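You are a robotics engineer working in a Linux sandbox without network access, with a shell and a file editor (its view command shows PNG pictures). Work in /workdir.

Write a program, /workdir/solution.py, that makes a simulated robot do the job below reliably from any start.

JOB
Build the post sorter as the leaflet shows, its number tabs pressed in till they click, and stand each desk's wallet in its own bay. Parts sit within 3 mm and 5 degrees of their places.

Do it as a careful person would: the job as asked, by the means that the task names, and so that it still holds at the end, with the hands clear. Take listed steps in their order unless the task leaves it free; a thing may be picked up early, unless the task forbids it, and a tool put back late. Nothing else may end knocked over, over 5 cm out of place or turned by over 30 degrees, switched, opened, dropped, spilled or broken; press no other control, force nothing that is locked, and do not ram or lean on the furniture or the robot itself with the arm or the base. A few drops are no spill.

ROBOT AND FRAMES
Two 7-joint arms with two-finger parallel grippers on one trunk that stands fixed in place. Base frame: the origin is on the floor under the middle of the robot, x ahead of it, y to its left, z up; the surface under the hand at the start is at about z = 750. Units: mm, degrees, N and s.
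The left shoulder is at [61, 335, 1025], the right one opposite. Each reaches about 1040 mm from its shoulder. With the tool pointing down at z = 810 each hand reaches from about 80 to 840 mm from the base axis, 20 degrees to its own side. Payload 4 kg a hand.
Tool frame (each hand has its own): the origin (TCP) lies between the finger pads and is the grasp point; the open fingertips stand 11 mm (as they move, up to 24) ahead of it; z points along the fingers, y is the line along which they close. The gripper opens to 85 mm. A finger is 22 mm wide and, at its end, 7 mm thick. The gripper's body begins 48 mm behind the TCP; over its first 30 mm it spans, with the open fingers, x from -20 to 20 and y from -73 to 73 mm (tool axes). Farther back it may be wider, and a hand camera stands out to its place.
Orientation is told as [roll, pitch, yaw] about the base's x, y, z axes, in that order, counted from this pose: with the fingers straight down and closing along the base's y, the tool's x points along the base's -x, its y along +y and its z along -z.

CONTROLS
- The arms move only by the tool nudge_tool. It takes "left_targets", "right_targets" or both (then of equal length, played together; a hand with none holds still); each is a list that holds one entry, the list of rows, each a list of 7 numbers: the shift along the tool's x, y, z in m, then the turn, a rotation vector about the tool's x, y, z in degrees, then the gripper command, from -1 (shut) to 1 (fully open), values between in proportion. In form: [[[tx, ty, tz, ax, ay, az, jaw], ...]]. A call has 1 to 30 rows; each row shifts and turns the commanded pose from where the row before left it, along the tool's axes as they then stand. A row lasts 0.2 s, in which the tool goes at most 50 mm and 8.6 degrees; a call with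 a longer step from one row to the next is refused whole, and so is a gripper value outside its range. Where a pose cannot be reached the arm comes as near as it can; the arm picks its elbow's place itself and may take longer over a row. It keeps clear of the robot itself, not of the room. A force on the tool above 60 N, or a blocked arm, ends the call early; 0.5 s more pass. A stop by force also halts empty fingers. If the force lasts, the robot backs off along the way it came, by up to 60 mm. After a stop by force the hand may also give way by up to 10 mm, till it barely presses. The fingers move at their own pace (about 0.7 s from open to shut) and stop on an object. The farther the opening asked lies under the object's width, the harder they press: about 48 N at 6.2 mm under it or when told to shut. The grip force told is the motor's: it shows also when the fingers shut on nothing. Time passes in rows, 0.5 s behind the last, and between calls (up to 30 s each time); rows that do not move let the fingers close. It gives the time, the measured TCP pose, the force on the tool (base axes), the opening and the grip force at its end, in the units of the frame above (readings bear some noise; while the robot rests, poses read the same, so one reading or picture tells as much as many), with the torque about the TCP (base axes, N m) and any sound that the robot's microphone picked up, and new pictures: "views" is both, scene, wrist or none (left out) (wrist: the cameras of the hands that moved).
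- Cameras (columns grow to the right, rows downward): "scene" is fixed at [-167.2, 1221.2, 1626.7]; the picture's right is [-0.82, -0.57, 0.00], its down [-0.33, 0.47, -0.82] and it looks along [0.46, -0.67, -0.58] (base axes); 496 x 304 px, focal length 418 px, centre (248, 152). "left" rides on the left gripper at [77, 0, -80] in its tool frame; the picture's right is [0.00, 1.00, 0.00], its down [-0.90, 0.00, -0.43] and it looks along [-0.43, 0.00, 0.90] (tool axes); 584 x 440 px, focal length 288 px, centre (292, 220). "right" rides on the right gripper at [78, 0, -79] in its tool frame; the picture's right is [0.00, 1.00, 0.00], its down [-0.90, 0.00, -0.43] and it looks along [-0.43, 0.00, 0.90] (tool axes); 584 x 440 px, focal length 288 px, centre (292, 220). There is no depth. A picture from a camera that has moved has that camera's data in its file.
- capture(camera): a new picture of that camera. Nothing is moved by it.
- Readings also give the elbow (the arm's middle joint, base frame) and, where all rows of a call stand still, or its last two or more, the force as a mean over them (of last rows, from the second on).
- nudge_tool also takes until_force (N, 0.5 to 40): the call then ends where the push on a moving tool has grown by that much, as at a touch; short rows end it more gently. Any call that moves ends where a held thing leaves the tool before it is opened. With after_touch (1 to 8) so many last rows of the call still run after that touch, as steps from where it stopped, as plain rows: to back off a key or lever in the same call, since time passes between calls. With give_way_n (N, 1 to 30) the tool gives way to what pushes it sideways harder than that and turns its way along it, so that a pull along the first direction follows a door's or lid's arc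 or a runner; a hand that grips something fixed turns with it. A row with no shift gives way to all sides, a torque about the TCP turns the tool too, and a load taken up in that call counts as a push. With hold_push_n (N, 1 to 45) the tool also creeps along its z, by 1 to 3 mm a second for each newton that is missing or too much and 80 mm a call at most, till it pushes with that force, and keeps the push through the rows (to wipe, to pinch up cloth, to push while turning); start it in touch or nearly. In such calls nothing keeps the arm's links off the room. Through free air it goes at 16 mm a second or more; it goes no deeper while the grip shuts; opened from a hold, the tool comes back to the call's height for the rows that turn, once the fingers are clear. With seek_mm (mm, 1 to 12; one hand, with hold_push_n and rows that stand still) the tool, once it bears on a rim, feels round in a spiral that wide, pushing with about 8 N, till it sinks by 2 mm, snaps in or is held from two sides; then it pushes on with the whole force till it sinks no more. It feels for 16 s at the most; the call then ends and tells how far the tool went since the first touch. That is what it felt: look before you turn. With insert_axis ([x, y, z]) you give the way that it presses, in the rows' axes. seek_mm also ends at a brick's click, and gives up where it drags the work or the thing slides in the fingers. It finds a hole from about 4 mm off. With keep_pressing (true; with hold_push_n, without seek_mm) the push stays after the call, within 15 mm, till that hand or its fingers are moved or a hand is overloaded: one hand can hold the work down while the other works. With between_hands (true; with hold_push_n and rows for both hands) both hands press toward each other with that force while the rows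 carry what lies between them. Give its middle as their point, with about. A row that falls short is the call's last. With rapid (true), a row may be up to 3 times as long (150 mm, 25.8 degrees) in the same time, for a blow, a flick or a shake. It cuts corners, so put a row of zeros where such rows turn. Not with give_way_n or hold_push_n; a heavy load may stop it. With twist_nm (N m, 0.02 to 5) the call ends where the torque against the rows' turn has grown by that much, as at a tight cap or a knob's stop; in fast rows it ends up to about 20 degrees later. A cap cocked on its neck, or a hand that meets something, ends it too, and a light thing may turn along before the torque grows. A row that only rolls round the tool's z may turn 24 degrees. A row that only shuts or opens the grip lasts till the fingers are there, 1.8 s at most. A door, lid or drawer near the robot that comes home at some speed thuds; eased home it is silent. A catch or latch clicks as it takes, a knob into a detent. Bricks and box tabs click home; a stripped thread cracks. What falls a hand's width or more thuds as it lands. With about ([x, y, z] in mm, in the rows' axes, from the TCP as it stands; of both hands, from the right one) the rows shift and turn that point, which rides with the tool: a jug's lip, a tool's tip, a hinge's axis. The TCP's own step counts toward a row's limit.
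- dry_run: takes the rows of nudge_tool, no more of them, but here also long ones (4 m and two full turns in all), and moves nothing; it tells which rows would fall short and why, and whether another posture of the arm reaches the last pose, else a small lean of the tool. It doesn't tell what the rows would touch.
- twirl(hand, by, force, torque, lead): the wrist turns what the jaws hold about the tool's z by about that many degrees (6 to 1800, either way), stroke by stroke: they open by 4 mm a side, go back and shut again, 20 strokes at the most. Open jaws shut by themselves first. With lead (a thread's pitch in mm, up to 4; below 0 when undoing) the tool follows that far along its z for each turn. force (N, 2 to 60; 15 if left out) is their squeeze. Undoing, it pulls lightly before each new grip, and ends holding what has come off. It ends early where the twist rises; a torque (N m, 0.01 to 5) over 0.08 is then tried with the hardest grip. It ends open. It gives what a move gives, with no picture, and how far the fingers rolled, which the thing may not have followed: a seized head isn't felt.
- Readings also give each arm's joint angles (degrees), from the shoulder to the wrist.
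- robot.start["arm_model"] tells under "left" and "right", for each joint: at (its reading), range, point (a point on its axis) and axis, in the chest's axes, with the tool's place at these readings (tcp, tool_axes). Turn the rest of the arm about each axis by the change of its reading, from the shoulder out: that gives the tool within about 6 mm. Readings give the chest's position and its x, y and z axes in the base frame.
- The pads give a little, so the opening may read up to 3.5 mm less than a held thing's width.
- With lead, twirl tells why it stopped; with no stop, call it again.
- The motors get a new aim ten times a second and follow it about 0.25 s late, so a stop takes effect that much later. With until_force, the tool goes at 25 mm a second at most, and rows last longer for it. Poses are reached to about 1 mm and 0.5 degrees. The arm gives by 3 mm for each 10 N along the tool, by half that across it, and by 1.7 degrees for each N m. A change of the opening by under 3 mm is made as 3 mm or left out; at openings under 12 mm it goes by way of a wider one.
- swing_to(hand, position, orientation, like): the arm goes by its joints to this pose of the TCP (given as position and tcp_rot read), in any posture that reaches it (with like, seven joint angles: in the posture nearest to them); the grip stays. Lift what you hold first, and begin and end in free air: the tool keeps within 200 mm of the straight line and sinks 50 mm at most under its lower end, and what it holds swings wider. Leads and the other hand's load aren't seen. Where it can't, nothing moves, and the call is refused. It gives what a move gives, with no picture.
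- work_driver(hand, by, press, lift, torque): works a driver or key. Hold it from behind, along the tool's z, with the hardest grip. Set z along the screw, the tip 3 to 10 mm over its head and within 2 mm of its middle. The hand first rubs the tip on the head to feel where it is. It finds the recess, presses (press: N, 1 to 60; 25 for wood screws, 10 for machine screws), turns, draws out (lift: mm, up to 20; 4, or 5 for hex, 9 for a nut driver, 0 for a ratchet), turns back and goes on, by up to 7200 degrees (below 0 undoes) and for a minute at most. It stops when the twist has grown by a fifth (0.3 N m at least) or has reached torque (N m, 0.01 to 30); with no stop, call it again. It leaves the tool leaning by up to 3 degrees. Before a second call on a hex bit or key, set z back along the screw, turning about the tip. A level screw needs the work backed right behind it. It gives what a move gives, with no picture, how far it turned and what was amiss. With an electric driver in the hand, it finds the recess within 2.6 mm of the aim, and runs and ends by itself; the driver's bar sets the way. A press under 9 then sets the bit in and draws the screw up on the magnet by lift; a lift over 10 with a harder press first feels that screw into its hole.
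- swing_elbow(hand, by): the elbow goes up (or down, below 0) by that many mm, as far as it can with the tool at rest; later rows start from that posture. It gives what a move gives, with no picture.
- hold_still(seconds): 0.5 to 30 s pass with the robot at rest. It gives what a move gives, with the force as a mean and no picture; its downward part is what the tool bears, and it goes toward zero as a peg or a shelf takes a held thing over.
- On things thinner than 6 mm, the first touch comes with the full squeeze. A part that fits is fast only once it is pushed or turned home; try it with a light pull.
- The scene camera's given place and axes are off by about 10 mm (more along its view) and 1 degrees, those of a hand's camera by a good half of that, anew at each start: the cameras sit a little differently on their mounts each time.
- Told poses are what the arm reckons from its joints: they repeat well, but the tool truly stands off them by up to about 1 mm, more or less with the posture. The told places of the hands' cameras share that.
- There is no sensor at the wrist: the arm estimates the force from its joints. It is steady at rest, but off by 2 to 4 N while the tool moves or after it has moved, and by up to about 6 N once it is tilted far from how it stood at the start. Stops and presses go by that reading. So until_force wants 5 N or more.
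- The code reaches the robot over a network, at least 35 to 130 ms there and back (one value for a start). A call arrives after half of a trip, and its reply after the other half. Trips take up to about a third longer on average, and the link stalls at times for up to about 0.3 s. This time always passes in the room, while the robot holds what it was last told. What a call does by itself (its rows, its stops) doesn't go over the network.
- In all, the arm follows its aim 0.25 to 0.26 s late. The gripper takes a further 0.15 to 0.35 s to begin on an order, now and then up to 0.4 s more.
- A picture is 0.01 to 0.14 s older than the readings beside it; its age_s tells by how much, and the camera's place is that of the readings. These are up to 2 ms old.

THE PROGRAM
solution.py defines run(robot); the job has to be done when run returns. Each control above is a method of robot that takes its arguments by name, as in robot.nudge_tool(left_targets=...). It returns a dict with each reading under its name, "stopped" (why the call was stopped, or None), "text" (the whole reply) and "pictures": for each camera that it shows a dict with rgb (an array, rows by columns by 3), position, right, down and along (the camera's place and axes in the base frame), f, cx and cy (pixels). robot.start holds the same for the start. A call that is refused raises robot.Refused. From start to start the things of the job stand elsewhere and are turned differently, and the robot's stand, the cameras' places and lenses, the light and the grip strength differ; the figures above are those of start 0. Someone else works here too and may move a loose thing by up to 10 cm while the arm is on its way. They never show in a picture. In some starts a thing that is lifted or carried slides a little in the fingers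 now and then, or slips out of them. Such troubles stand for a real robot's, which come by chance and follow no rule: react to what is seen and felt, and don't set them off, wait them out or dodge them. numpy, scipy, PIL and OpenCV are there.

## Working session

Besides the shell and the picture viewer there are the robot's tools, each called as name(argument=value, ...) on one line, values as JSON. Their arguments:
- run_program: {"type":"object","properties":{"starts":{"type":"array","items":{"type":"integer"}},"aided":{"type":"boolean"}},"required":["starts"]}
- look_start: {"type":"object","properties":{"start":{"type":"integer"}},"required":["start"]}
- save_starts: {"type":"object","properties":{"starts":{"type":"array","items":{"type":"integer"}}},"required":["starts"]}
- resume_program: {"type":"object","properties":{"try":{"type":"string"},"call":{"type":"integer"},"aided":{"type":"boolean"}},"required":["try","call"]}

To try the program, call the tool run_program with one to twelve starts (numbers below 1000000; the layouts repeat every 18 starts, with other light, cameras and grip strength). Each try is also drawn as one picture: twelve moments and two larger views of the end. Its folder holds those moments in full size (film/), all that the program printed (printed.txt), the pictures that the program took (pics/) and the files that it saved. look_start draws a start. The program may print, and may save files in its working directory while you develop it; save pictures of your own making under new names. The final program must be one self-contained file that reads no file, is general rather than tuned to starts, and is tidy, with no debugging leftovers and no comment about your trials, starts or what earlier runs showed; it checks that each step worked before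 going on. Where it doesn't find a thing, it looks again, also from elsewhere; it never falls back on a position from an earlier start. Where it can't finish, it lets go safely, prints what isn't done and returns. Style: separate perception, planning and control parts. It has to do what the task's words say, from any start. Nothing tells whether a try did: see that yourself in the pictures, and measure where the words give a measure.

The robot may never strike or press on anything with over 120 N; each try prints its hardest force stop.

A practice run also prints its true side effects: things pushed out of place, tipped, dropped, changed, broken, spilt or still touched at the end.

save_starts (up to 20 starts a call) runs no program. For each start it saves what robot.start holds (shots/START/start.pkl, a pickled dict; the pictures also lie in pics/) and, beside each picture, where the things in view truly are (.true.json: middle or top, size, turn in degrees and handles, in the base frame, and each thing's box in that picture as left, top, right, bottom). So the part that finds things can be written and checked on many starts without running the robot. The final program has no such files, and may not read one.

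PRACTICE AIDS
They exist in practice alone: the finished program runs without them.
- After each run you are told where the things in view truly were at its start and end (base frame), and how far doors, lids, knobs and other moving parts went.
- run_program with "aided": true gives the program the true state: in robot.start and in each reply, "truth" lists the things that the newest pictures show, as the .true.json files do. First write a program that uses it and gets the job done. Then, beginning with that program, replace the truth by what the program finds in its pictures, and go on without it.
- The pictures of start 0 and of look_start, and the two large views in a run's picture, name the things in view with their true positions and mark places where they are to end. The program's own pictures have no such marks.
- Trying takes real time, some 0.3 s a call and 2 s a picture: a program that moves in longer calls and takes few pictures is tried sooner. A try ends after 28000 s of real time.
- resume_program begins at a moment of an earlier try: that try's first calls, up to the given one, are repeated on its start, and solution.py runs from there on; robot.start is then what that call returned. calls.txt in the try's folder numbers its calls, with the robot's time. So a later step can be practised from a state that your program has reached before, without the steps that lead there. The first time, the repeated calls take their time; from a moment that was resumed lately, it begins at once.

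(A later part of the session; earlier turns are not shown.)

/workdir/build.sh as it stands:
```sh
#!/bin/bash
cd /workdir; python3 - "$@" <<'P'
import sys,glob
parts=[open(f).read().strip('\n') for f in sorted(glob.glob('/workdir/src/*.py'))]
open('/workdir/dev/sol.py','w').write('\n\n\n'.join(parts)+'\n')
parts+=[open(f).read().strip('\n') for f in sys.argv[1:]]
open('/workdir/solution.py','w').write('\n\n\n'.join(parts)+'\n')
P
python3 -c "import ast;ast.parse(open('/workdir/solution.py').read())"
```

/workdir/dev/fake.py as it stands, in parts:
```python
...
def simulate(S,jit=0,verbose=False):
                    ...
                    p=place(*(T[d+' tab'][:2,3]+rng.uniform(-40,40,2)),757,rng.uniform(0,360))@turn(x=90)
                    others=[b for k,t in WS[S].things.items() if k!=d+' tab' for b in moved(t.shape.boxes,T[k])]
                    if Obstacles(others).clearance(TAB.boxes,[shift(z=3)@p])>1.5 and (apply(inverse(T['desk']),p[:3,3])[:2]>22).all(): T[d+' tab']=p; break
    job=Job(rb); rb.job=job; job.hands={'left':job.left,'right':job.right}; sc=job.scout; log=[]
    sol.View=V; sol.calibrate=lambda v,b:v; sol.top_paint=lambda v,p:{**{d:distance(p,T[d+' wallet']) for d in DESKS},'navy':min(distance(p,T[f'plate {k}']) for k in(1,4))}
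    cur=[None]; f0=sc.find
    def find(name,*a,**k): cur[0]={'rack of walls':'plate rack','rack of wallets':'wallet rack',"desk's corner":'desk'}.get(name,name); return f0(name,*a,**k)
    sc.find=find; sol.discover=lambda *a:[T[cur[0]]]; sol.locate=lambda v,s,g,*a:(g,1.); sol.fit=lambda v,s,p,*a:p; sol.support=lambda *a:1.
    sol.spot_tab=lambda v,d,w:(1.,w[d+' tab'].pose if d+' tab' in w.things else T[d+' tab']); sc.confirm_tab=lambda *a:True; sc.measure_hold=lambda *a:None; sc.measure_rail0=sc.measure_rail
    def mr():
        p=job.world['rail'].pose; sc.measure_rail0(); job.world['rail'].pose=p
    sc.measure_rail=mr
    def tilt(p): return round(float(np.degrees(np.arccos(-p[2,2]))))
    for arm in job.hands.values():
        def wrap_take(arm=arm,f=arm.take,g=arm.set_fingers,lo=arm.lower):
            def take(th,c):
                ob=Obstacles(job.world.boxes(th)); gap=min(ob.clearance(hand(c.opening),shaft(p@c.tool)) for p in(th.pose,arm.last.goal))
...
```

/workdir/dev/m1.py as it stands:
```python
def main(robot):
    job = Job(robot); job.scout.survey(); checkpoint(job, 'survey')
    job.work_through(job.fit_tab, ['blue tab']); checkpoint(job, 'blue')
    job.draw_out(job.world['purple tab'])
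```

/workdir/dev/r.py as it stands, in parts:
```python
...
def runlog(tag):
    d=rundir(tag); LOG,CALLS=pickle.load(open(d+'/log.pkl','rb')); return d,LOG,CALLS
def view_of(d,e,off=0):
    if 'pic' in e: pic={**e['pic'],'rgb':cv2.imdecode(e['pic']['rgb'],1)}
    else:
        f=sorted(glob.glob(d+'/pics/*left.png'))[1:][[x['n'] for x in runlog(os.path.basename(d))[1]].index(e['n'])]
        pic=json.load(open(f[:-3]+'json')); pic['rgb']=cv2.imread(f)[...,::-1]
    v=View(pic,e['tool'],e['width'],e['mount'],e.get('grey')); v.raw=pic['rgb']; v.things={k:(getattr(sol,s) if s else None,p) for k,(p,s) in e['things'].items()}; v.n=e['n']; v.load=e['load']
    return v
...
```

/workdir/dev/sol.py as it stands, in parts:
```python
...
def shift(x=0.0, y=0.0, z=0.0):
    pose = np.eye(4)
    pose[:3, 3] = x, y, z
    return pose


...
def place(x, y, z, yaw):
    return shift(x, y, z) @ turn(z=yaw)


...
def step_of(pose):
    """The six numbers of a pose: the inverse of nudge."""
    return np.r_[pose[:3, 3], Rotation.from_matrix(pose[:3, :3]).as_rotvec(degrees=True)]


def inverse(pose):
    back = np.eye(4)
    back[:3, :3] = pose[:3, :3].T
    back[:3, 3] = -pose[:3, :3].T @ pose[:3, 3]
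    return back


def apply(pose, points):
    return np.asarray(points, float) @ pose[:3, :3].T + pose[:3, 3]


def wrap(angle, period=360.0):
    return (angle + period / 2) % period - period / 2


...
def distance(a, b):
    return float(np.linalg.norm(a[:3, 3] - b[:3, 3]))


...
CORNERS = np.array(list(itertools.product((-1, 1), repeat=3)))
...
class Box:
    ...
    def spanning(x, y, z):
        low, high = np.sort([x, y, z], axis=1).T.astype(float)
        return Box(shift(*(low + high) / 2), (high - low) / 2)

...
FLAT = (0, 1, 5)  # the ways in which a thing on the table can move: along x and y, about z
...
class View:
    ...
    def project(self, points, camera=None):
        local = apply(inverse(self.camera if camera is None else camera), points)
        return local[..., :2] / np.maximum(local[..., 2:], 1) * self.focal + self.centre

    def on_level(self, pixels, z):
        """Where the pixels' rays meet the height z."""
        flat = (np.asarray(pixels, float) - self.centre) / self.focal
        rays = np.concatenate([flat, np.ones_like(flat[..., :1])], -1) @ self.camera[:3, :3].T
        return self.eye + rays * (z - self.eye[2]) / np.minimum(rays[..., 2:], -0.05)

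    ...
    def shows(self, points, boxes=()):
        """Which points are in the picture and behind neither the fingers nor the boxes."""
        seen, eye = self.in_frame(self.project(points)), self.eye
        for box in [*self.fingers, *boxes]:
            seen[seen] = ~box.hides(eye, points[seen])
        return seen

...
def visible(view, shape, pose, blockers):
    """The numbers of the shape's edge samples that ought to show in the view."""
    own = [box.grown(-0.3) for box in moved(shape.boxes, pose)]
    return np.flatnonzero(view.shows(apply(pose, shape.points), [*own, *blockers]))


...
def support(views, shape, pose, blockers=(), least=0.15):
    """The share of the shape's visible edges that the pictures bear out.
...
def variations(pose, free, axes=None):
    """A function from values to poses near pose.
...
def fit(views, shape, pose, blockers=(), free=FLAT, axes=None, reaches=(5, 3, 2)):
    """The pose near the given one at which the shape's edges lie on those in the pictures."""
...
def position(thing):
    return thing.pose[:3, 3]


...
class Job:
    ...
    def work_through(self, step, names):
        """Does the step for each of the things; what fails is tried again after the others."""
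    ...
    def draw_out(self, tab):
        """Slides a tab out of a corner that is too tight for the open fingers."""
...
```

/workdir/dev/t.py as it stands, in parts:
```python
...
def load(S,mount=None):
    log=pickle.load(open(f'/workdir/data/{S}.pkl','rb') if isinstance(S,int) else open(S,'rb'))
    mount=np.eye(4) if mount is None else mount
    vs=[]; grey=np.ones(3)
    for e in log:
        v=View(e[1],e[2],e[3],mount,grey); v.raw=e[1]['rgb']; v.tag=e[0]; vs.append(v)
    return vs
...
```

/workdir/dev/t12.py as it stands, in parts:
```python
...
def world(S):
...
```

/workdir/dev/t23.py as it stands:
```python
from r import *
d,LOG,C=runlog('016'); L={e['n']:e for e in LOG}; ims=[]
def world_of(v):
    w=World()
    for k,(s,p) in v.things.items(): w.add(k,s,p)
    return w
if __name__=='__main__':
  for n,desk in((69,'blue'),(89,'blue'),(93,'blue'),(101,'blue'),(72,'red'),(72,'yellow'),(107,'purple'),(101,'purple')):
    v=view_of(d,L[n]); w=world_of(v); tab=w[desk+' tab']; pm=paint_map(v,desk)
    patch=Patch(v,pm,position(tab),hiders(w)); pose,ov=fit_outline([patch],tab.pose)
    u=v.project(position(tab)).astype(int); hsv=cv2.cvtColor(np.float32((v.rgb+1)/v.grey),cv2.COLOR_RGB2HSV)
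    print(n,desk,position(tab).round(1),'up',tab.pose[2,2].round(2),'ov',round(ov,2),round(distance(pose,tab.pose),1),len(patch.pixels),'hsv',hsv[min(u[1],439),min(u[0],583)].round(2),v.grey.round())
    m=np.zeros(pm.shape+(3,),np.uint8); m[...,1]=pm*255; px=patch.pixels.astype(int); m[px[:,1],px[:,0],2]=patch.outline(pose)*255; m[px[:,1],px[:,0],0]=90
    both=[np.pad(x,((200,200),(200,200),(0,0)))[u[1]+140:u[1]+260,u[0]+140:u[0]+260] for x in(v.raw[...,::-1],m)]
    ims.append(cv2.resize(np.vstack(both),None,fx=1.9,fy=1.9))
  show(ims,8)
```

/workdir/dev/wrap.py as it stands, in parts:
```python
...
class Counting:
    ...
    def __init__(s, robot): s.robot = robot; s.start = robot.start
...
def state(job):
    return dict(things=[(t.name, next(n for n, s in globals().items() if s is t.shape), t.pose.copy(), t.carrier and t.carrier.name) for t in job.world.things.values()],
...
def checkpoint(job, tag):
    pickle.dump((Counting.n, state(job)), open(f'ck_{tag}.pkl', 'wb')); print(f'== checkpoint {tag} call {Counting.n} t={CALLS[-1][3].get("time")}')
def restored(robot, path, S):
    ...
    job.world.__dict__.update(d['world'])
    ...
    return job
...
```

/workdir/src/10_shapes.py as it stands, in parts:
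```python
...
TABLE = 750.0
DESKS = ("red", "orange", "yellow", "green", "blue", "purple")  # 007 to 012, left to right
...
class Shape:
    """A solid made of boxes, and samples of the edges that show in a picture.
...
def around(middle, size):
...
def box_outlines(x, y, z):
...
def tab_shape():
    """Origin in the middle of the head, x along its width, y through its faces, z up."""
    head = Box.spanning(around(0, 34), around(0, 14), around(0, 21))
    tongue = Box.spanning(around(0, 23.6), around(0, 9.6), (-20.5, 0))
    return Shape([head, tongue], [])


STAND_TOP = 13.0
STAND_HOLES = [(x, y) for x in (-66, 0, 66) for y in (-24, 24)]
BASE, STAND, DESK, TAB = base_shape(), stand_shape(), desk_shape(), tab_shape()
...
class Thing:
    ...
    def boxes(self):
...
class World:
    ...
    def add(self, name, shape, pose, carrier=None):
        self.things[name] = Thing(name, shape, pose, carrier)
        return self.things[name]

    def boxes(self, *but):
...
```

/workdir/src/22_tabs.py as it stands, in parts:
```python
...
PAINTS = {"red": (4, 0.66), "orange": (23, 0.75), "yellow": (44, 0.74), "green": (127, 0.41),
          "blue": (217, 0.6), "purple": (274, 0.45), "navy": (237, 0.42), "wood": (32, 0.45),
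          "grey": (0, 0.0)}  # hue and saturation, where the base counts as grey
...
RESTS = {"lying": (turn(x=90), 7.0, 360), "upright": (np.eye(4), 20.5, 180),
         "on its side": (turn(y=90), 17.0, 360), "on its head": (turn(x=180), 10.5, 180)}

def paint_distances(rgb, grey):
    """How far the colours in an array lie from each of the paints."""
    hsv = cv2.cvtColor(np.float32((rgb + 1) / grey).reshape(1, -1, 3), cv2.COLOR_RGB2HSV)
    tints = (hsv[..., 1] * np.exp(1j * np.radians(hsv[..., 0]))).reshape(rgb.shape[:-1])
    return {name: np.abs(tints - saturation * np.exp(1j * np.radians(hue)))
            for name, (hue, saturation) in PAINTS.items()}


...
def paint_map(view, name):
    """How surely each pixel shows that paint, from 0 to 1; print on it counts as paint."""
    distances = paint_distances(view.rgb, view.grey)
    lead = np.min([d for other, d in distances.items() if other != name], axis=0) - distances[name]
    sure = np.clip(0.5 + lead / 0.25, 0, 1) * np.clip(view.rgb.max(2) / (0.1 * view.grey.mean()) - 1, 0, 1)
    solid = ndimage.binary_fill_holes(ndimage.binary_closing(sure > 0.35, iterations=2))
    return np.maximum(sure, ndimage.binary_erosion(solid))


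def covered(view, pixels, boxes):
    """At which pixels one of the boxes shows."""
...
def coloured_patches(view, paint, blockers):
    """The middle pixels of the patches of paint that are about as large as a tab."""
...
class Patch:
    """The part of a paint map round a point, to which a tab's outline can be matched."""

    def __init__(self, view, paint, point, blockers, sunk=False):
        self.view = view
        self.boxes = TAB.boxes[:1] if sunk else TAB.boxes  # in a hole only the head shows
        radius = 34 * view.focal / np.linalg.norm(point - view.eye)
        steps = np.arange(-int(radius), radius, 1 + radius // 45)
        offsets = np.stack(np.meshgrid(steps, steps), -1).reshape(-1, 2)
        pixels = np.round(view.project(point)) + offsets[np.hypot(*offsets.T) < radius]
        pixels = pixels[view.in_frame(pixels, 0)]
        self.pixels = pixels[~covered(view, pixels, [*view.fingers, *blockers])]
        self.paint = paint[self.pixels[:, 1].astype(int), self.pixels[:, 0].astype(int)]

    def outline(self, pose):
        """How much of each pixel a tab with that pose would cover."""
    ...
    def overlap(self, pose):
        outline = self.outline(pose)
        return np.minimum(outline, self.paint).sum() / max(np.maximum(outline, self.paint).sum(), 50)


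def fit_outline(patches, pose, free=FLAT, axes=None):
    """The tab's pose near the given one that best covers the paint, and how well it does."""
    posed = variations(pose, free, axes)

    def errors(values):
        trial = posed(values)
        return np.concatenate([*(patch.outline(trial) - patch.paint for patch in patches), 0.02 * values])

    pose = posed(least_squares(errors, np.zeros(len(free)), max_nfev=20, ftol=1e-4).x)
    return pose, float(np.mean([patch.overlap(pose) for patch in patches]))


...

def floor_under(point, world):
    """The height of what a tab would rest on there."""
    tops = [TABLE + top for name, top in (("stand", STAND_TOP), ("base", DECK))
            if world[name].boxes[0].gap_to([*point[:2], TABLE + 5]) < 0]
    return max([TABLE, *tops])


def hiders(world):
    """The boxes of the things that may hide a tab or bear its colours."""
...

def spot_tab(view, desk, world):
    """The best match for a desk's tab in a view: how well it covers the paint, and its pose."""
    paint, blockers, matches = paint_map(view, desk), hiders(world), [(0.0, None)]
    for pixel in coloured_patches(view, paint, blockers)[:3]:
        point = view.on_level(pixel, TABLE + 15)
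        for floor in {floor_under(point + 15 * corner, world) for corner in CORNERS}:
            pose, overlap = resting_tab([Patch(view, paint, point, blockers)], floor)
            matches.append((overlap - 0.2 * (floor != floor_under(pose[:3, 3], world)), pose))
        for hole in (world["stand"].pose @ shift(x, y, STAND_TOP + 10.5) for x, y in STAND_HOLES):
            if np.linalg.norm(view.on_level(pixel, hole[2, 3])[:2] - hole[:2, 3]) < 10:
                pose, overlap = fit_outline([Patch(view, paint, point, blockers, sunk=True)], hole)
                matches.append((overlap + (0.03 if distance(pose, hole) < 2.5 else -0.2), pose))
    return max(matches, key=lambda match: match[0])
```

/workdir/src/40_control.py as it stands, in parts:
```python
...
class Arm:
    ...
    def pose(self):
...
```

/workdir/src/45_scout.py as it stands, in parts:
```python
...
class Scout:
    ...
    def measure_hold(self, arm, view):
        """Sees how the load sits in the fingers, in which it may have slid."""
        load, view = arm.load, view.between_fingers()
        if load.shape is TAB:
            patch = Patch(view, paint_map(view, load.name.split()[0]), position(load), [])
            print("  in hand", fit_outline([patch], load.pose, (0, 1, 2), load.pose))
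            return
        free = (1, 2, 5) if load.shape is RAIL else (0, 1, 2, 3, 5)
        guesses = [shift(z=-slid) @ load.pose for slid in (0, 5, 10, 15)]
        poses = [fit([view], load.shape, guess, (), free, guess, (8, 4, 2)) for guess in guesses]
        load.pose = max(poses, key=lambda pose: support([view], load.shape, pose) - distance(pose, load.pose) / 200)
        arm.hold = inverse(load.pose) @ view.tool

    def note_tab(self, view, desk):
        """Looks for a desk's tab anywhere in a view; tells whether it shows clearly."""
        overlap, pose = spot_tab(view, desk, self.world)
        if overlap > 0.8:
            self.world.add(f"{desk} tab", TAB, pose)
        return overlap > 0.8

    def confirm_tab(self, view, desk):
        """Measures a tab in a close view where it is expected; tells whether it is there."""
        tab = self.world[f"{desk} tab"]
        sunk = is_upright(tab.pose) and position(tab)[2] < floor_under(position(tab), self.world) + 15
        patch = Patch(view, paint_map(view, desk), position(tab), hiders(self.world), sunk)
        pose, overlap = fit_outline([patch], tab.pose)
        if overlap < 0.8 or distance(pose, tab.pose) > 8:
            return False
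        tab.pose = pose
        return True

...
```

View /workdir/v/a.png

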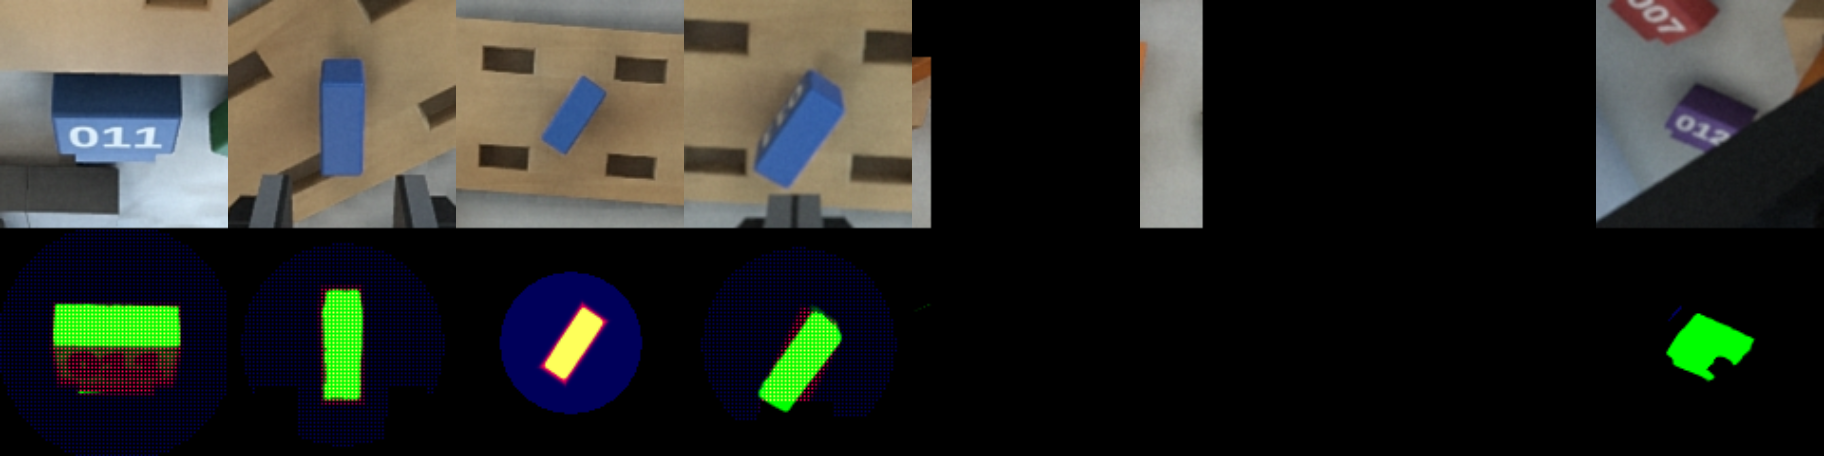

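```bash
cd /workdir && python3 - <<'P'
p='src/10_shapes.py'; s=open(p).read()
a=s.index('    head = Box.spanning(around(0, 34)'); b=s.index('STAND_TOP = 13.0')
s=s[:a]+'''    parts = (around(0, 34), around(0, 14), around(0, 21)), (around(0, 23.6), around(0, 9.6), (-20.5, -10.5))
    head, tongue = (box_outlines(*part) for part in parts)
    return Shape([Box.spanning(*part) for part in parts], head + tongue[:1] + tongue[2:], spacing=2.0)


'''+s[b:]
open(p,'w').write(s)
p='src/22_tabs.py'; s=open(p).read()
s=s.replace('''def paint_distances(rgb, grey):
    """How far the colours in an array lie from each of the paints."""''','''def paint_distances(rgb, grey, sheen=0.0):
    """How far the colours in an array lie from each of the paints, which sheen may pale by that share."""''')
s=s.replace('''    return {name: np.abs(tints - saturation * np.exp(1j * np.radians(hue)))
            for name, (hue, saturation) in PAINTS.items()}''','''    distances = {}
    for name, (hue, saturation) in PAINTS.items():
        turned = tints * np.exp(-1j * np.radians(hue))
        palest = saturation * (1 - sheen * (0.3 if name in ("orange", "yellow", "wood") else 1))
        distances[name] = np.abs(turned - np.clip(turned.real, palest, saturation))
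    return distances''')
s=s.replace('''    distances = paint_distances(view.rgb, view.grey)
    lead = np.min([d for other, d in distances.items() if other != name], axis=0) - distances[name]''','''    distances = paint_distances(view.rgb, view.grey, sheen=0.3)
    lead = np.min([d for other, d in distances.items() if other not in (name, "navy")], axis=0) - distances[name]''')
open(p,'w').write(s)
P
./build.sh; cd dev; cat > t24.py <<'P'
from t23 import *
def score(v,w,desk,pose,pm):
    bl=hiders(w); patch=Patch(v,pm,pose[:3,3],bl); bl=w.boxes(w[desk+' tab'])
    p1,ov=fit_outline([patch],pose); p2=fit([v],TAB,p1,bl,reaches=(3,2))
    return p1,p2,ov,patch.overlap(p2),support([v],TAB,p2,bl),len(visible(v,TAB,p2,bl))
for n in (69,76,89,93,101,107):
    v=view_of(d,L[n]); w=world_of(v)
    if n>=93: w['blue tab'].pose=view_of(d,L[89]).things['blue tab'][1]
    for desk in DESKS:
        tab=w[desk+' tab']
        if v.shows(apply(tab.pose,TAB.points),hiders(w)).mean()<.6: continue
        pm=paint_map(v,desk); p1,p2,ov,ov2,su,k=score(v,w,desk,tab.pose,pm)
        out=f'{n} {desk:6} ov {ov:.2f} {ov2:.2f} sup {su:.2f} n {k} d1 {(p1-tab.pose)[:2,3].round(1)} d2 {(p2-tab.pose)[:2,3].round(1)} |'
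        fl=floor_under(position(tab),w)
        for rest,(turned,h,span) in RESTS.items():
            if abs((tab.pose@inverse(turned))[2,2]-1)<.01 or (rest=='lying' and abs(tab.pose[2,1])>.9): continue
            r=[score(v,w,desk,place(*v.on_level(v.project(position(tab)),fl+h),y)@turned,pm) for y in range(0,span,45)]
            b=max(r,key=lambda r:r[3]+r[4]); out+=f' {rest} {b[3]:.2f}/{b[4]:.2f}'
        print(out)
P
OMP_NUM_THREADS=1 python3 t24.py
```

```text
69 green  ov 0.92 0.92 sup 0.70 n 129 d1 [0.  0.3] d2 [-0.2  1.1] | upright 0.63/0.43 on its side 0.60/0.37 on its head 0.64/0.44
69 blue   ov 0.93 0.92 sup 0.69 n 91 d1 [0.1 1.4] d2 [0.1 0.3] | upright 0.58/0.35 on its side 0.61/0.34 on its head 0.70/0.36
76 blue   ov 0.93 0.93 sup 0.81 n 117 d1 [ 0.5 -0.1] d2 [ 0.4 -0.1] | upright 0.54/0.60 on its side 0.43/0.64 on its head 0.54/0.52
89 green  ov 0.95 0.95 sup 0.77 n 136 d1 [0.5 0.5] d2 [0.3 0.6] | upright 0.62/0.38 on its side 0.67/0.45 on its head 0.63/0.31
89 blue   ov 0.91 0.91 sup 0.95 n 85 d1 [-0.3 -0.5] d2 [ 0.2 -0.6] | lying 0.52/0.40 on its side 0.87/0.68 on its head 0.93/0.67
93 red    ov 0.95 0.94 sup 0.85 n 125 d1 [-0.4  0.4] d2 [-0.5  1. ] | upright 0.89/0.46 on its side 0.86/0.42 on its head 0.94/0.80
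93 orange ov 0.92 0.92 sup 0.91 n 127 d1 [-0.1  0. ] d2 [0.1 0.1] | upright 0.66/0.57 on its side 0.69/0.58 on its head 0.69/0.50
93 yellow ov 0.91 0.91 sup 0.82 n 136 d1 [-0.   0.3] d2 [0.2 0.7] | upright 0.78/0.51 on its side 0.82/0.50 on its head 0.82/0.47
93 green  ov 0.94 0.94 sup 0.90 n 133 d1 [0.1 0.3] d2 [-0.   0.3] | upright 0.67/0.65 on its side 0.69/0.62 on its head 0.67/0.58
93 blue   ov 0.89 0.89 sup 0.93 n 72 d1 [-0.2 -1. ] d2 [-0.1 -1. ] | lying 0.49/0.36 on its side 0.74/0.58 on its head 0.89/0.52
101 red    ov 0.95 0.92 sup 0.66 n 125 d1 [ 1.9 -0. ] d2 [1.  0.8] | upright 0.80/0.40 on its side 0.80/0.35 on its head 0.85/0.40
101 orange ov 0.83 0.84 sup 0.81 n 113 d1 [ 1.7 -0.2] d2 [1.1 0. ] | upright 0.77/0.54 on its side 0.70/0.66 on its head 0.80/0.62
101 yellow ov 0.94 0.94 sup 0.67 n 124 d1 [ 2.1 -0.9] d2 [ 1.8 -0.4] | upright 0.84/0.50 on its side 0.84/0.48 on its head 0.90/0.58
101 green  ov 0.95 0.95 sup 0.74 n 134 d1 [-0.3 -0.6] d2 [-0.1 -0.3] | upright 0.71/0.36 on its side 0.77/0.42 on its head 0.72/0.36
101 blue   ov 0.82 0.80 sup 0.76 n 92 d1 [ 1.7 -0.7] d2 [ 0.5 -1.4] | lying 0.54/0.43 on its side 0.72/0.54 on its head 0.82/0.69
107 red    ov 0.95 0.94 sup 0.84 n 124 d1 [-0.2  0.4] d2 [-0.2  1. ] | upright 0.88/0.39 on its side 0.88/0.46 on its head 0.94/0.83
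107 orange ov 0.92 0.92 sup 0.87 n 128 d1 [ 0.1 -0.3] d2 [ 0.3 -0.1] | upright 0.67/0.54 on its side 0.69/0.59 on its head 0.62/0.54
107 yellow ov 0.91 0.91 sup 0.78 n 136 d1 [ 0.1 -0.4] d2 [0.5 0.1] | upright 0.78/0.49 on its side 0.79/0.51 on its head 0.82/0.42
107 green  ov 0.94 0.94 sup 0.95 n 133 d1 [0. 0.] d2 [-0.1 -0.1] | upright 0.67/0.64 on its side 0.70/0.60 on its head 0.70/0.60
107 blue   ov 0.89 0.89 sup 0.94 n 72 d1 [-0.1 -1.1] d2 [-0.1 -1.1] | lying 0.48/0.39 on its side 0.75/0.59 on its head 0.89/0.50
```

```bash
cd /workdir && python3 - <<'P'
p='src/22_tabs.py'; s=open(p).read()
a=s.index('def fit_outline'); b=s.index('def floor_under')
s=s[:a]+'''    def match(self, pose, free=FLAT):
        """The tab's pose near the given one that fits paint and edges best, and how well, from 0 to 1."""
        posed = variations(pose, free)

        def errors(values):
            return np.r_[self.outline(posed(values)) - self.paint, 0.02 * values]

        pose = posed(least_squares(errors, np.zeros(len(free)), max_nfev=20, ftol=1e-4).x)
        pose = fit([self.view], TAB, pose, self.others, free, reaches=(3, 2))
        return pose, (self.overlap(pose) + support([self.view], TAB, pose, self.others)) / 2

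    def matches_on(self, floor):
        """Matches for a tab that rests in any way at the height floor."""
        middle = np.average(self.pixels, axis=0, weights=self.paint + 1e-9)
        for rest, (turned, height, span) in RESTS.items():
            guesses = []
            for yaw in range(0, span, 15):
                pose = place(*self.view.on_level(middle, floor + height), yaw) @ turned
                drawn = np.average(self.pixels, axis=0, weights=self.outline(pose) + 1e-9)
                pose[:3, 3] = self.view.on_level(2 * middle - drawn, floor + height)
                guesses.append(pose)
            for guess in sorted(guesses, key=self.overlap)[-3 if rest == "lying" else -1:]:
                pose, score = self.match(guess)
                yield pose, score - (0 if rest in ("lying", "upright") else 0.05)


'''+s[b:]
s=s.replace("max(np.maximum(outline, self.paint).sum(), 50)\n\n\n","max(np.maximum(outline, self.paint).sum(), 50)\n\n")
s=s.replace('''    def __init__(self, view, paint, point, blockers, sunk=False):
        self.view = view
''','''    def __init__(self, view, paint, point, world, sunk=False):
        self.view = view
        self.others = [box for thing in world.things.values() if thing.shape is not TAB for box in thing.boxes]
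''').replace("self.pixels = pixels[~covered(view, pixels, [*view.fingers, *blockers])]","self.pixels = pixels[~covered(view, pixels, [*view.fingers, *hiders(world)])]")
a=s.index('def spot_tab')
s=s[:a]+'''def spot_tab(view, desk, world):
    """The best match for a desk's tab anywhere in a view: its pose, and how good it is."""
    paint, matches = paint_map(view, desk), [(None, 0.0)]
    for pixel in coloured_patches(view, paint, hiders(world))[:3]:
        point = view.on_level(pixel, TABLE + 15)
        for floor in {floor_under(point + 15 * corner, world) for corner in CORNERS}:
            matches += [(pose, score - 0.2 * (floor != floor_under(pose[:3, 3], world)))
                        for pose, score in Patch(view, paint, point, world).matches_on(floor)]
        for hole in (world["stand"].pose @ shift(x, y, STAND_TOP + 10.5) for x, y in STAND_HOLES):
            if np.linalg.norm(view.on_level(pixel, hole[2, 3])[:2] - hole[:2, 3]) < 10:
                pose, score = Patch(view, paint, point, world, sunk=True).match(hole)
                matches.append((pose, score + (0.03 if distance(pose, hole) < 2.5 else -0.2)))
    return max(matches, key=lambda match: match[1])
'''
open(p,'w').write(s)
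p='src/45_scout.py'; s=open(p).read()
s=s.replace('''        overlap, pose = spot_tab(view, desk, self.world)
        if overlap > 0.8:
            self.world.add(f"{desk} tab", TAB, pose)
        return overlap > 0.8
''','''        pose, score = spot_tab(view, desk, self.world)
        if score > 0.75:
            self.world.add(f"{desk} tab", TAB, pose)
        return score > 0.75
''').replace('''        patch = Patch(view, paint_map(view, desk), position(tab), hiders(self.world), sunk)
        pose, overlap = fit_outline([patch], tab.pose)
        if overlap < 0.8 or''','''        pose, score = Patch(view, paint_map(view, desk), position(tab), self.world, sunk).match(tab.pose)
        if score < 0.7 or''').replace('''            patch = Patch(view, paint_map(view, load.name.split()[0]), position(load), [])
            print("  in hand", fit_outline([patch], load.pose, (0, 1, 2), load.pose))
''','''            print("  in hand", step_of(inverse(load.pose) @ fit([view], TAB, load.pose, (), (0, 1, 2), load.pose)))
''')
open(p,'w').write(s)
p='src/10_shapes.py'; s=open(p).read()
s=s.replace('''        self.things[name] = Thing(name, shape, pose, carrier)
        return self.things[name]''','''        thing = self.things.setdefault(name, Thing(name, shape, pose))
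        thing.pose, thing.carrier = pose, carrier
        return thing''')
open(p,'w').write(s)
p='dev/fake.py'; s=open(p).read()
s=s.replace("lambda v,d,w:(1.,w[d+' tab'].pose if d+' tab' in w.things else T[d+' tab'])","lambda v,d,w:(w[d+' tab'].pose if d+' tab' in w.things else T[d+' tab'],1.)")
open(p,'w').write(s)
open('dev/m1.py','w').write('''def main(robot):
    job = restored(robot, '/workdir/runs/016_start0/ck_survey.pkl', 0)
    job.work_through(job.fit_tab, ['blue tab']); checkpoint(job, 'blue')
    job.work_through(job.fit_tab, ['green tab']); checkpoint(job, 'green')
    job.draw_out(job.world['purple tab'])
''')
P
./build.sh dev/wrap.py dev/m1.py; head -8 runs/016_start0/printed.txt; grep -n "^ *6[3-6]" runs/016_start0/calls.txt | cut -c1-120
```

```text
  2 swing right [1.9, -0.1, 3.0, 0.1, -1.1, -0.1, 1.2]
  51 swing left [1.1, 0.0, 1.7, 0.0, -0.5, -0.1, 0.5]
== checkpoint survey call 63 t=None
  66 swing right [-0.3, -0.1, -0.5, 0.1, 0.2, -0.1, -0.3]
  69 confirm_tab blue False [0.0, 0.0, 0.0, 0.0, 0.0, 0.0]
blue tab: the blue tab is not where it was
  72 confirm_tab red False [0.0, 0.0, 0.0, 0.0, 0.0, 0.0]
  72 confirm_tab orange True [0.5, 0.0, 0.5, -0.0, 1.9, 0.0]
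63:63 113.7 s capture
64:64 119.4 s nudge_tool
65:65 121.8 s nudge_tool
66:66 125.5 s swing_to
```

```bash
cd /workdir && python3 - <<'P'
p='dev/wrap.py'; s=open(p).read()
s=s.replace('''    pickle.dump((Counting.n, state(job)), open(f'ck_{tag}.pkl', 'wb')); print(f'== checkpoint {tag} call {Counting.n} t={CALLS[-1][3].get("time")}')''','''    c = next(c for c in CALLS[::-1] if c[1] != 'capture')
    pickle.dump((c[0], state(job)), open(f'ck_{tag}.pkl', 'wb')); print(f'== checkpoint {tag} call {c[0]} t={c[3].get("time")}')''')
open(p,'w').write(s)
import pickle
n,d=pickle.load(open('runs/016_start0/ck_survey.pkl','rb')); pickle.dump((62,d),open('runs/016_start0/ck_survey.pkl','wb'))
P
./build.sh dev/wrap.py dev/m1.py
```

```text
(no output)
```

resume_program(try="016_start0", call=62)

```text
start 0: the program ran to its end; ended at 193 s after 46 calls; force stops 0; side effects: none; picture: runs/017_start0/film.png
truly, at the start (base frame, mm): sorter base middle [463.0, 272.0, 766.0], turned -96.0 degrees; bay divider middle [543.0, 659.0, 809.0], turned -109.0 degrees; end wall middle [532.0, 628.0, 809.0], turned -109.0 degrees; bay divider middle [521.0, 597.0, 809.0], turned -109.0 degrees; bay divider middle [510.0, 566.0, 809.0], turned -109.0 degrees; end wall middle [500.0, 534.0, 809.0], turned -109.0 degrees; bay divider middle [489.0, 503.0, 809.0], turned -109.0 degrees; bay divider middle [478.0, 472.0, 809.0], turned -109.0 degrees; comb rail middle [305.0, 543.0, 763.0], turned -91.0 degrees; red post wallet middle [518.0, -39.0, 811.0], turned -93.0 degrees; orange post wallet middle [514.0, -115.0, 811.0], turned -93.0 degrees; yellow post wallet middle [525.0, 75.0, 811.0], turned -93.0 degrees; green post wallet middle [516.0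, -77.0, 811.0], turned -93.0 degrees; blue post wallet middle [522.0, 37.0, 811.0], turned -93.0 degrees; purple post wallet middle [520.0, -1.0, 811.0], turned -93.0 degrees; red number tab middle [435.0, -204.0, 757.0], turned -156.0 degrees
truly, at the end (base frame, mm): sorter base middle [462.0, 272.0, 766.0], turned -97.0 degrees; bay divider middle [543.0, 659.0, 809.0], turned -109.0 degrees; end wall middle [532.0, 628.0, 809.0], turned -109.0 degrees; bay divider middle [521.0, 597.0, 809.0], turned -109.0 degrees; bay divider middle [510.0, 566.0, 809.0], turned -109.0 degrees; end wall middle [500.0, 534.0, 809.0], turned -109.0 degrees; bay divider middle [489.0, 503.0, 809.0], turned -109.0 degrees; bay divider middle [478.0, 472.0, 809.0], turned -109.0 degrees; comb rail middle [305.0, 543.0, 763.0], turned -91.0 degrees; red post wallet middle [518.0, -39.0, 811.0], turned -93.0 degrees; orange post wallet middle [514.0, -115.0, 811.0], turned -93.0 degrees; yellow post wallet middle [525.0, 75.0, 811.0], turned -93.0 degrees; green post wallet middle [516.0, -77.0, 811.0], turned -93.0 degrees; blue post wallet middle [522.0, 37.0, 811.0], turned -93.0 degrees; purple post wallet middle [520.0, -1.0, 811.0], turned -93.0 degrees; red number tab middle [435.0, -204.0, 757.0], turned -156.0 degrees
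lt 0 w 13.9/14.0 cost 5 off [0.5, 0.0, -0.1, 0.0, -0.2, 0.0] t=159
  in hand [ 1.77  0.37 -3.51 -0.   -0.    0.  ]
  88 measure_hold [0.0, 0.0, 0.0, 0.0, 0.0, 0.0]
  88 confirm base True [0.1, -0.0, 0.0, 0.0, 0.0, -0.4] sup 0.96
  90 lower above 2.7 err [0.2, -0.5, 2.7, -0.1, 0.1, -0.0] F [-1.6, -2.1, 0.3] []
  press [-0.01 -0.25 -8.3  -0.4  -0.1   0.07] orce: 0.0
right_joint angles: [-44.3, 18.1, -0.4, 74.8, 0.1, 87.2, -0.2]
right_elbow: [149.9, -424.9, 1424.9]
left joints allow a turn about the tool's z of: [180.0, -320.0]
chest position: [-0.4, -0.1, 1024.8]
chest axes: [[1.0, 0.0, 0.0005], [0.0, 1.0, 0.0002], [-0.0005, -0.0002, 1.0]]
heard: snap
blue tab: the left arm did not get there: out of reach
  96 confirm_tab red False [0.0, 0.0, 0.0, 0.0, 0.0, 0.0]
  96 confirm_tab orange False [0.0, 0.0, 0.0, 0.0, 0.0, 0.0]
  96 confirm_tab yellow False [0.0, 0.0, 0.0, 0.0, 0.0, 0.0]
  96 confirm_tab green True [0.3, 0.0, 0.1, 0.0, 1.0, 0.0]
  96 confirm_tab blue True [-0.0, -0.0, 0.0, 0.0, 0.0, 0.0]
  96 confirm_tab purple False [0.0, 0.0, 0.0, 0.0, 0.0, 0.0]
  99 confirm_tab blue True [1.5, -0.1, 0.0, 0.0, 0.0, 0.6]
  101 take blue tab left tilt 0 w 14.4/14.0 cost 5 off [0.2, 0.0, 0.4, 0.0, -0.1, 0.0] t=188
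  in hand [-1.36  0.29 -5.6   0.   -0.    0.  ]
  106 measure_hold [0.0, 0.0, 0.0, 0.0, 0.0, 0.0]
  106 confirm base False [0.0, 0.0, 0.0, 0.0, 0.0, 0.0] sup 0.06
blue tab: the left arm did not get there: stopped in row 3 (left hand): the held thing left the tool; the commanded pose is now the measured one
ion occurred:

Traceback (most recent call last):
  File "solution.py", line 1811, in run
    try: main(Counting(robot))
         ~~~~^^^^^^^^^^^^^^^^^
  File "solution.py", line 1818, in main
    job.work_through(job.fit_tab, ['blue tab']); checkpoint(job, 'blue')
    ~~~~~~~~~~~~~~~~^^^^^^^^^^^^^^^^^^^^^^^^^^^
  File "solution.py", line 1609, in work_through
    self.put_back()
    ~~~~~~~~~~~~~^^
  File "solution.py", line 1617, in put_back
    arm.go(shift(z=30) @ self.origin @ arm.hold)
    ~~~~~~^^^^^^^^^^^^^^^^^^^^^^^^^^^^^^^^^^^^^^
  File "solution.py", line 1311, in go
    self.follow(route.legs)
    ~~~~~~~~~~~^^^^^^^^^^^^
  File "solution.py", line 1296, in follow
    self.check_load()
    ~~~~~~~~~~~~~~~^^
  File "solution.py", line 1303, in check_load
    raise Trouble(f"the {lost.name} slipped out of the fingers")
<run_path>.Trouble: the blue tab slipped out of the fingers

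real 94 calls 108 {'nudge_tool': 84, 'swing_to': 4, 'capture': 3}
```

```bash
cd /workdir/dev && head -8 ../runs/017_start0/printed.txt | cut -c1-200; python3 - <<'P'
from r import *
d,LOG,C=runlog('017')
for n,name,k,r in C:
    if n>=89 and name!='capture':
        rows=k.get('left_targets',[[[0]*7]])[0]
        print(n,len(rows),(np.sum(rows,0)[:3]*1000).round(1),{a:b for a,b in k.items() if 'targets' not in a},r['left_position'],r['left_wrist_force'],r['left_width'],r['stopped'],[l for l in r['text'].split('\n') if 'heard' in l or 'push' in l])
print([k for k in C[-1][3] if 'left' not in k and 'right' not in k]); print([r for n,_,_,r in C if n==91][0].keys())
P
python3 r.py 017 3 1.1 tab,base 88 96 106
```

```text
  65 swing right [-0.3, 0.1, -0.4, -0.2, 0.1, 0.2, -0.2]
  68 confirm_tab blue True [0.1, 0.0, -0.5, 0.0, -1.7, -0.0]
  70 take blue tab left tilt 45 w 34.0/34.0 cost 13 off [-0.7, 0.0, -0.8, 0.0, -0.1, -0.0] t=133
  75 lower above -0.7 err [-0.0, -0.4, -0.5, -0.3, -0.1, 0.1] F [-2.1, -1.1, 2.8] []
  81 confirm_tab blue True [0.2, 0.4, 0.0, 0.0, 0.0, -0.9]
  83 take blue tab left tilt 0 w 13.9/14.0 cost 5 off [0.5, 0.0, -0.1, 0.0, -0.2, 0.0] t=159
  in hand [ 1.77  0.37 -3.51 -0.   -0.    0.  ]
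  88 measure_hold [0.0, 0.0, 0.0, 0.0, 0.0, 0.0]
89 1 [-0.8  0.4  0. ] {} [348.5, 218.7, 828.4] [-0.4, 0.3, 2.0] 13.9 None []
90 10 [-0.4  0.1 31.2] {'until_force': 15} [348.8, 219.9, 805.9] [-1.6, -2.1, 0.3] 13.9 stopped in row 10 (left hand): the force on the tool changed by as much as was asked; the commanded pose now lies on the row's line, as far along as the tool got []
91 10 [0. 0. 0.] {'hold_push_n': 45} [348.4, 219.7, 794.9] [-3.2, 2.0, 39.9] 13.9 None ['heard: snap']
92 1 [0. 0. 0.] {} [347.1, 220.2, 794.5] [-3.3, 0.3, 0.5] 25.6 None []
93 2 [ -0.2   0.  -50. ] {} [348.1, 220.5, 831.8] [0.4, -1.5, 0.8] 25.6 None []
94 16 [ -21.6   40.4 -112.6] {} [290.5, 220.4, 941.1] [-0.5, -2.2, 1.6] 25.6 None []
95 1 [0. 0. 0.] {} [290.5, 220.5, 940.9] [-1.3, -2.0, 1.3] 25.9 None []
97 15 [32.6 32.8 82.7] {} [348.0, 221.6, 862.3] [0.0, 0.9, -0.8] 25.9 None []
98 1 [0. 0. 0.] {} [348.3, 221.9, 862.1] [1.1, 0.7, 0.1] 25.6 None []
100 15 [ 1.4  0.2 49.6] {'until_force': 9} [347.9, 223.1, 812.6] [1.3, -1.4, 1.0] 25.6 None []
101 1 [0. 0. 0.] {} [348.7, 223.1, 812.7] [0.9, 0.5, 0.9] 14.4 None []
102 1 [  0.    0.  -16.9] {} [348.3, 222.3, 830.2] [1.3, -3.2, -7.9] 14.4 None []
103 1 [-2.2  0.2  0.1] {} [348.4, 221.8, 829.8] [-0.4, 1.3, -4.9] 13.9 None []
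104 1 [-0.7  0.1  2.2] {} [347.7, 221.0, 828.2] [-2.4, 0.4, -4.0] 13.9 None []
105 1 [0. 0. 0.] {} [347.8, 220.7, 828.1] [-2.4, 0.4, -4.2] 13.9 None []
107 1 [-0.  0. -2.] {} [348.7, 220.2, 829.7] [0.7, 1.4, -7.0] 13.9 None []
108 15 [  90.2    2.8 -217.8] {} [355.4, 227.2, 861.3] [1.8, 0.4, 0.7] 0.0 stopped in row 3 (left hand): the held thing left the tool; the commanded pose is now the measured one []
['stopped', 'text', 'time', 'chest position', 'chest axes']
dict_keys(['stopped', 'text', 'time', 'left_position', 'left_tcp_rot', 'left_wrist_force', 'left_mean force', 'left_moment', 'left_width', 'left_finger_force', 'left_joint angles', 'left_elbow', 'right_position', 'right_tcp_rot', 'right_wrist_force', 'right_mean force', 'right_moment', 'right_width', 'right_finger_force', 'right_joint angles', 'right_elbow', "left joints allow a turn about the tool's z of", 'chest position', 'chest axes', 'heard'])
```

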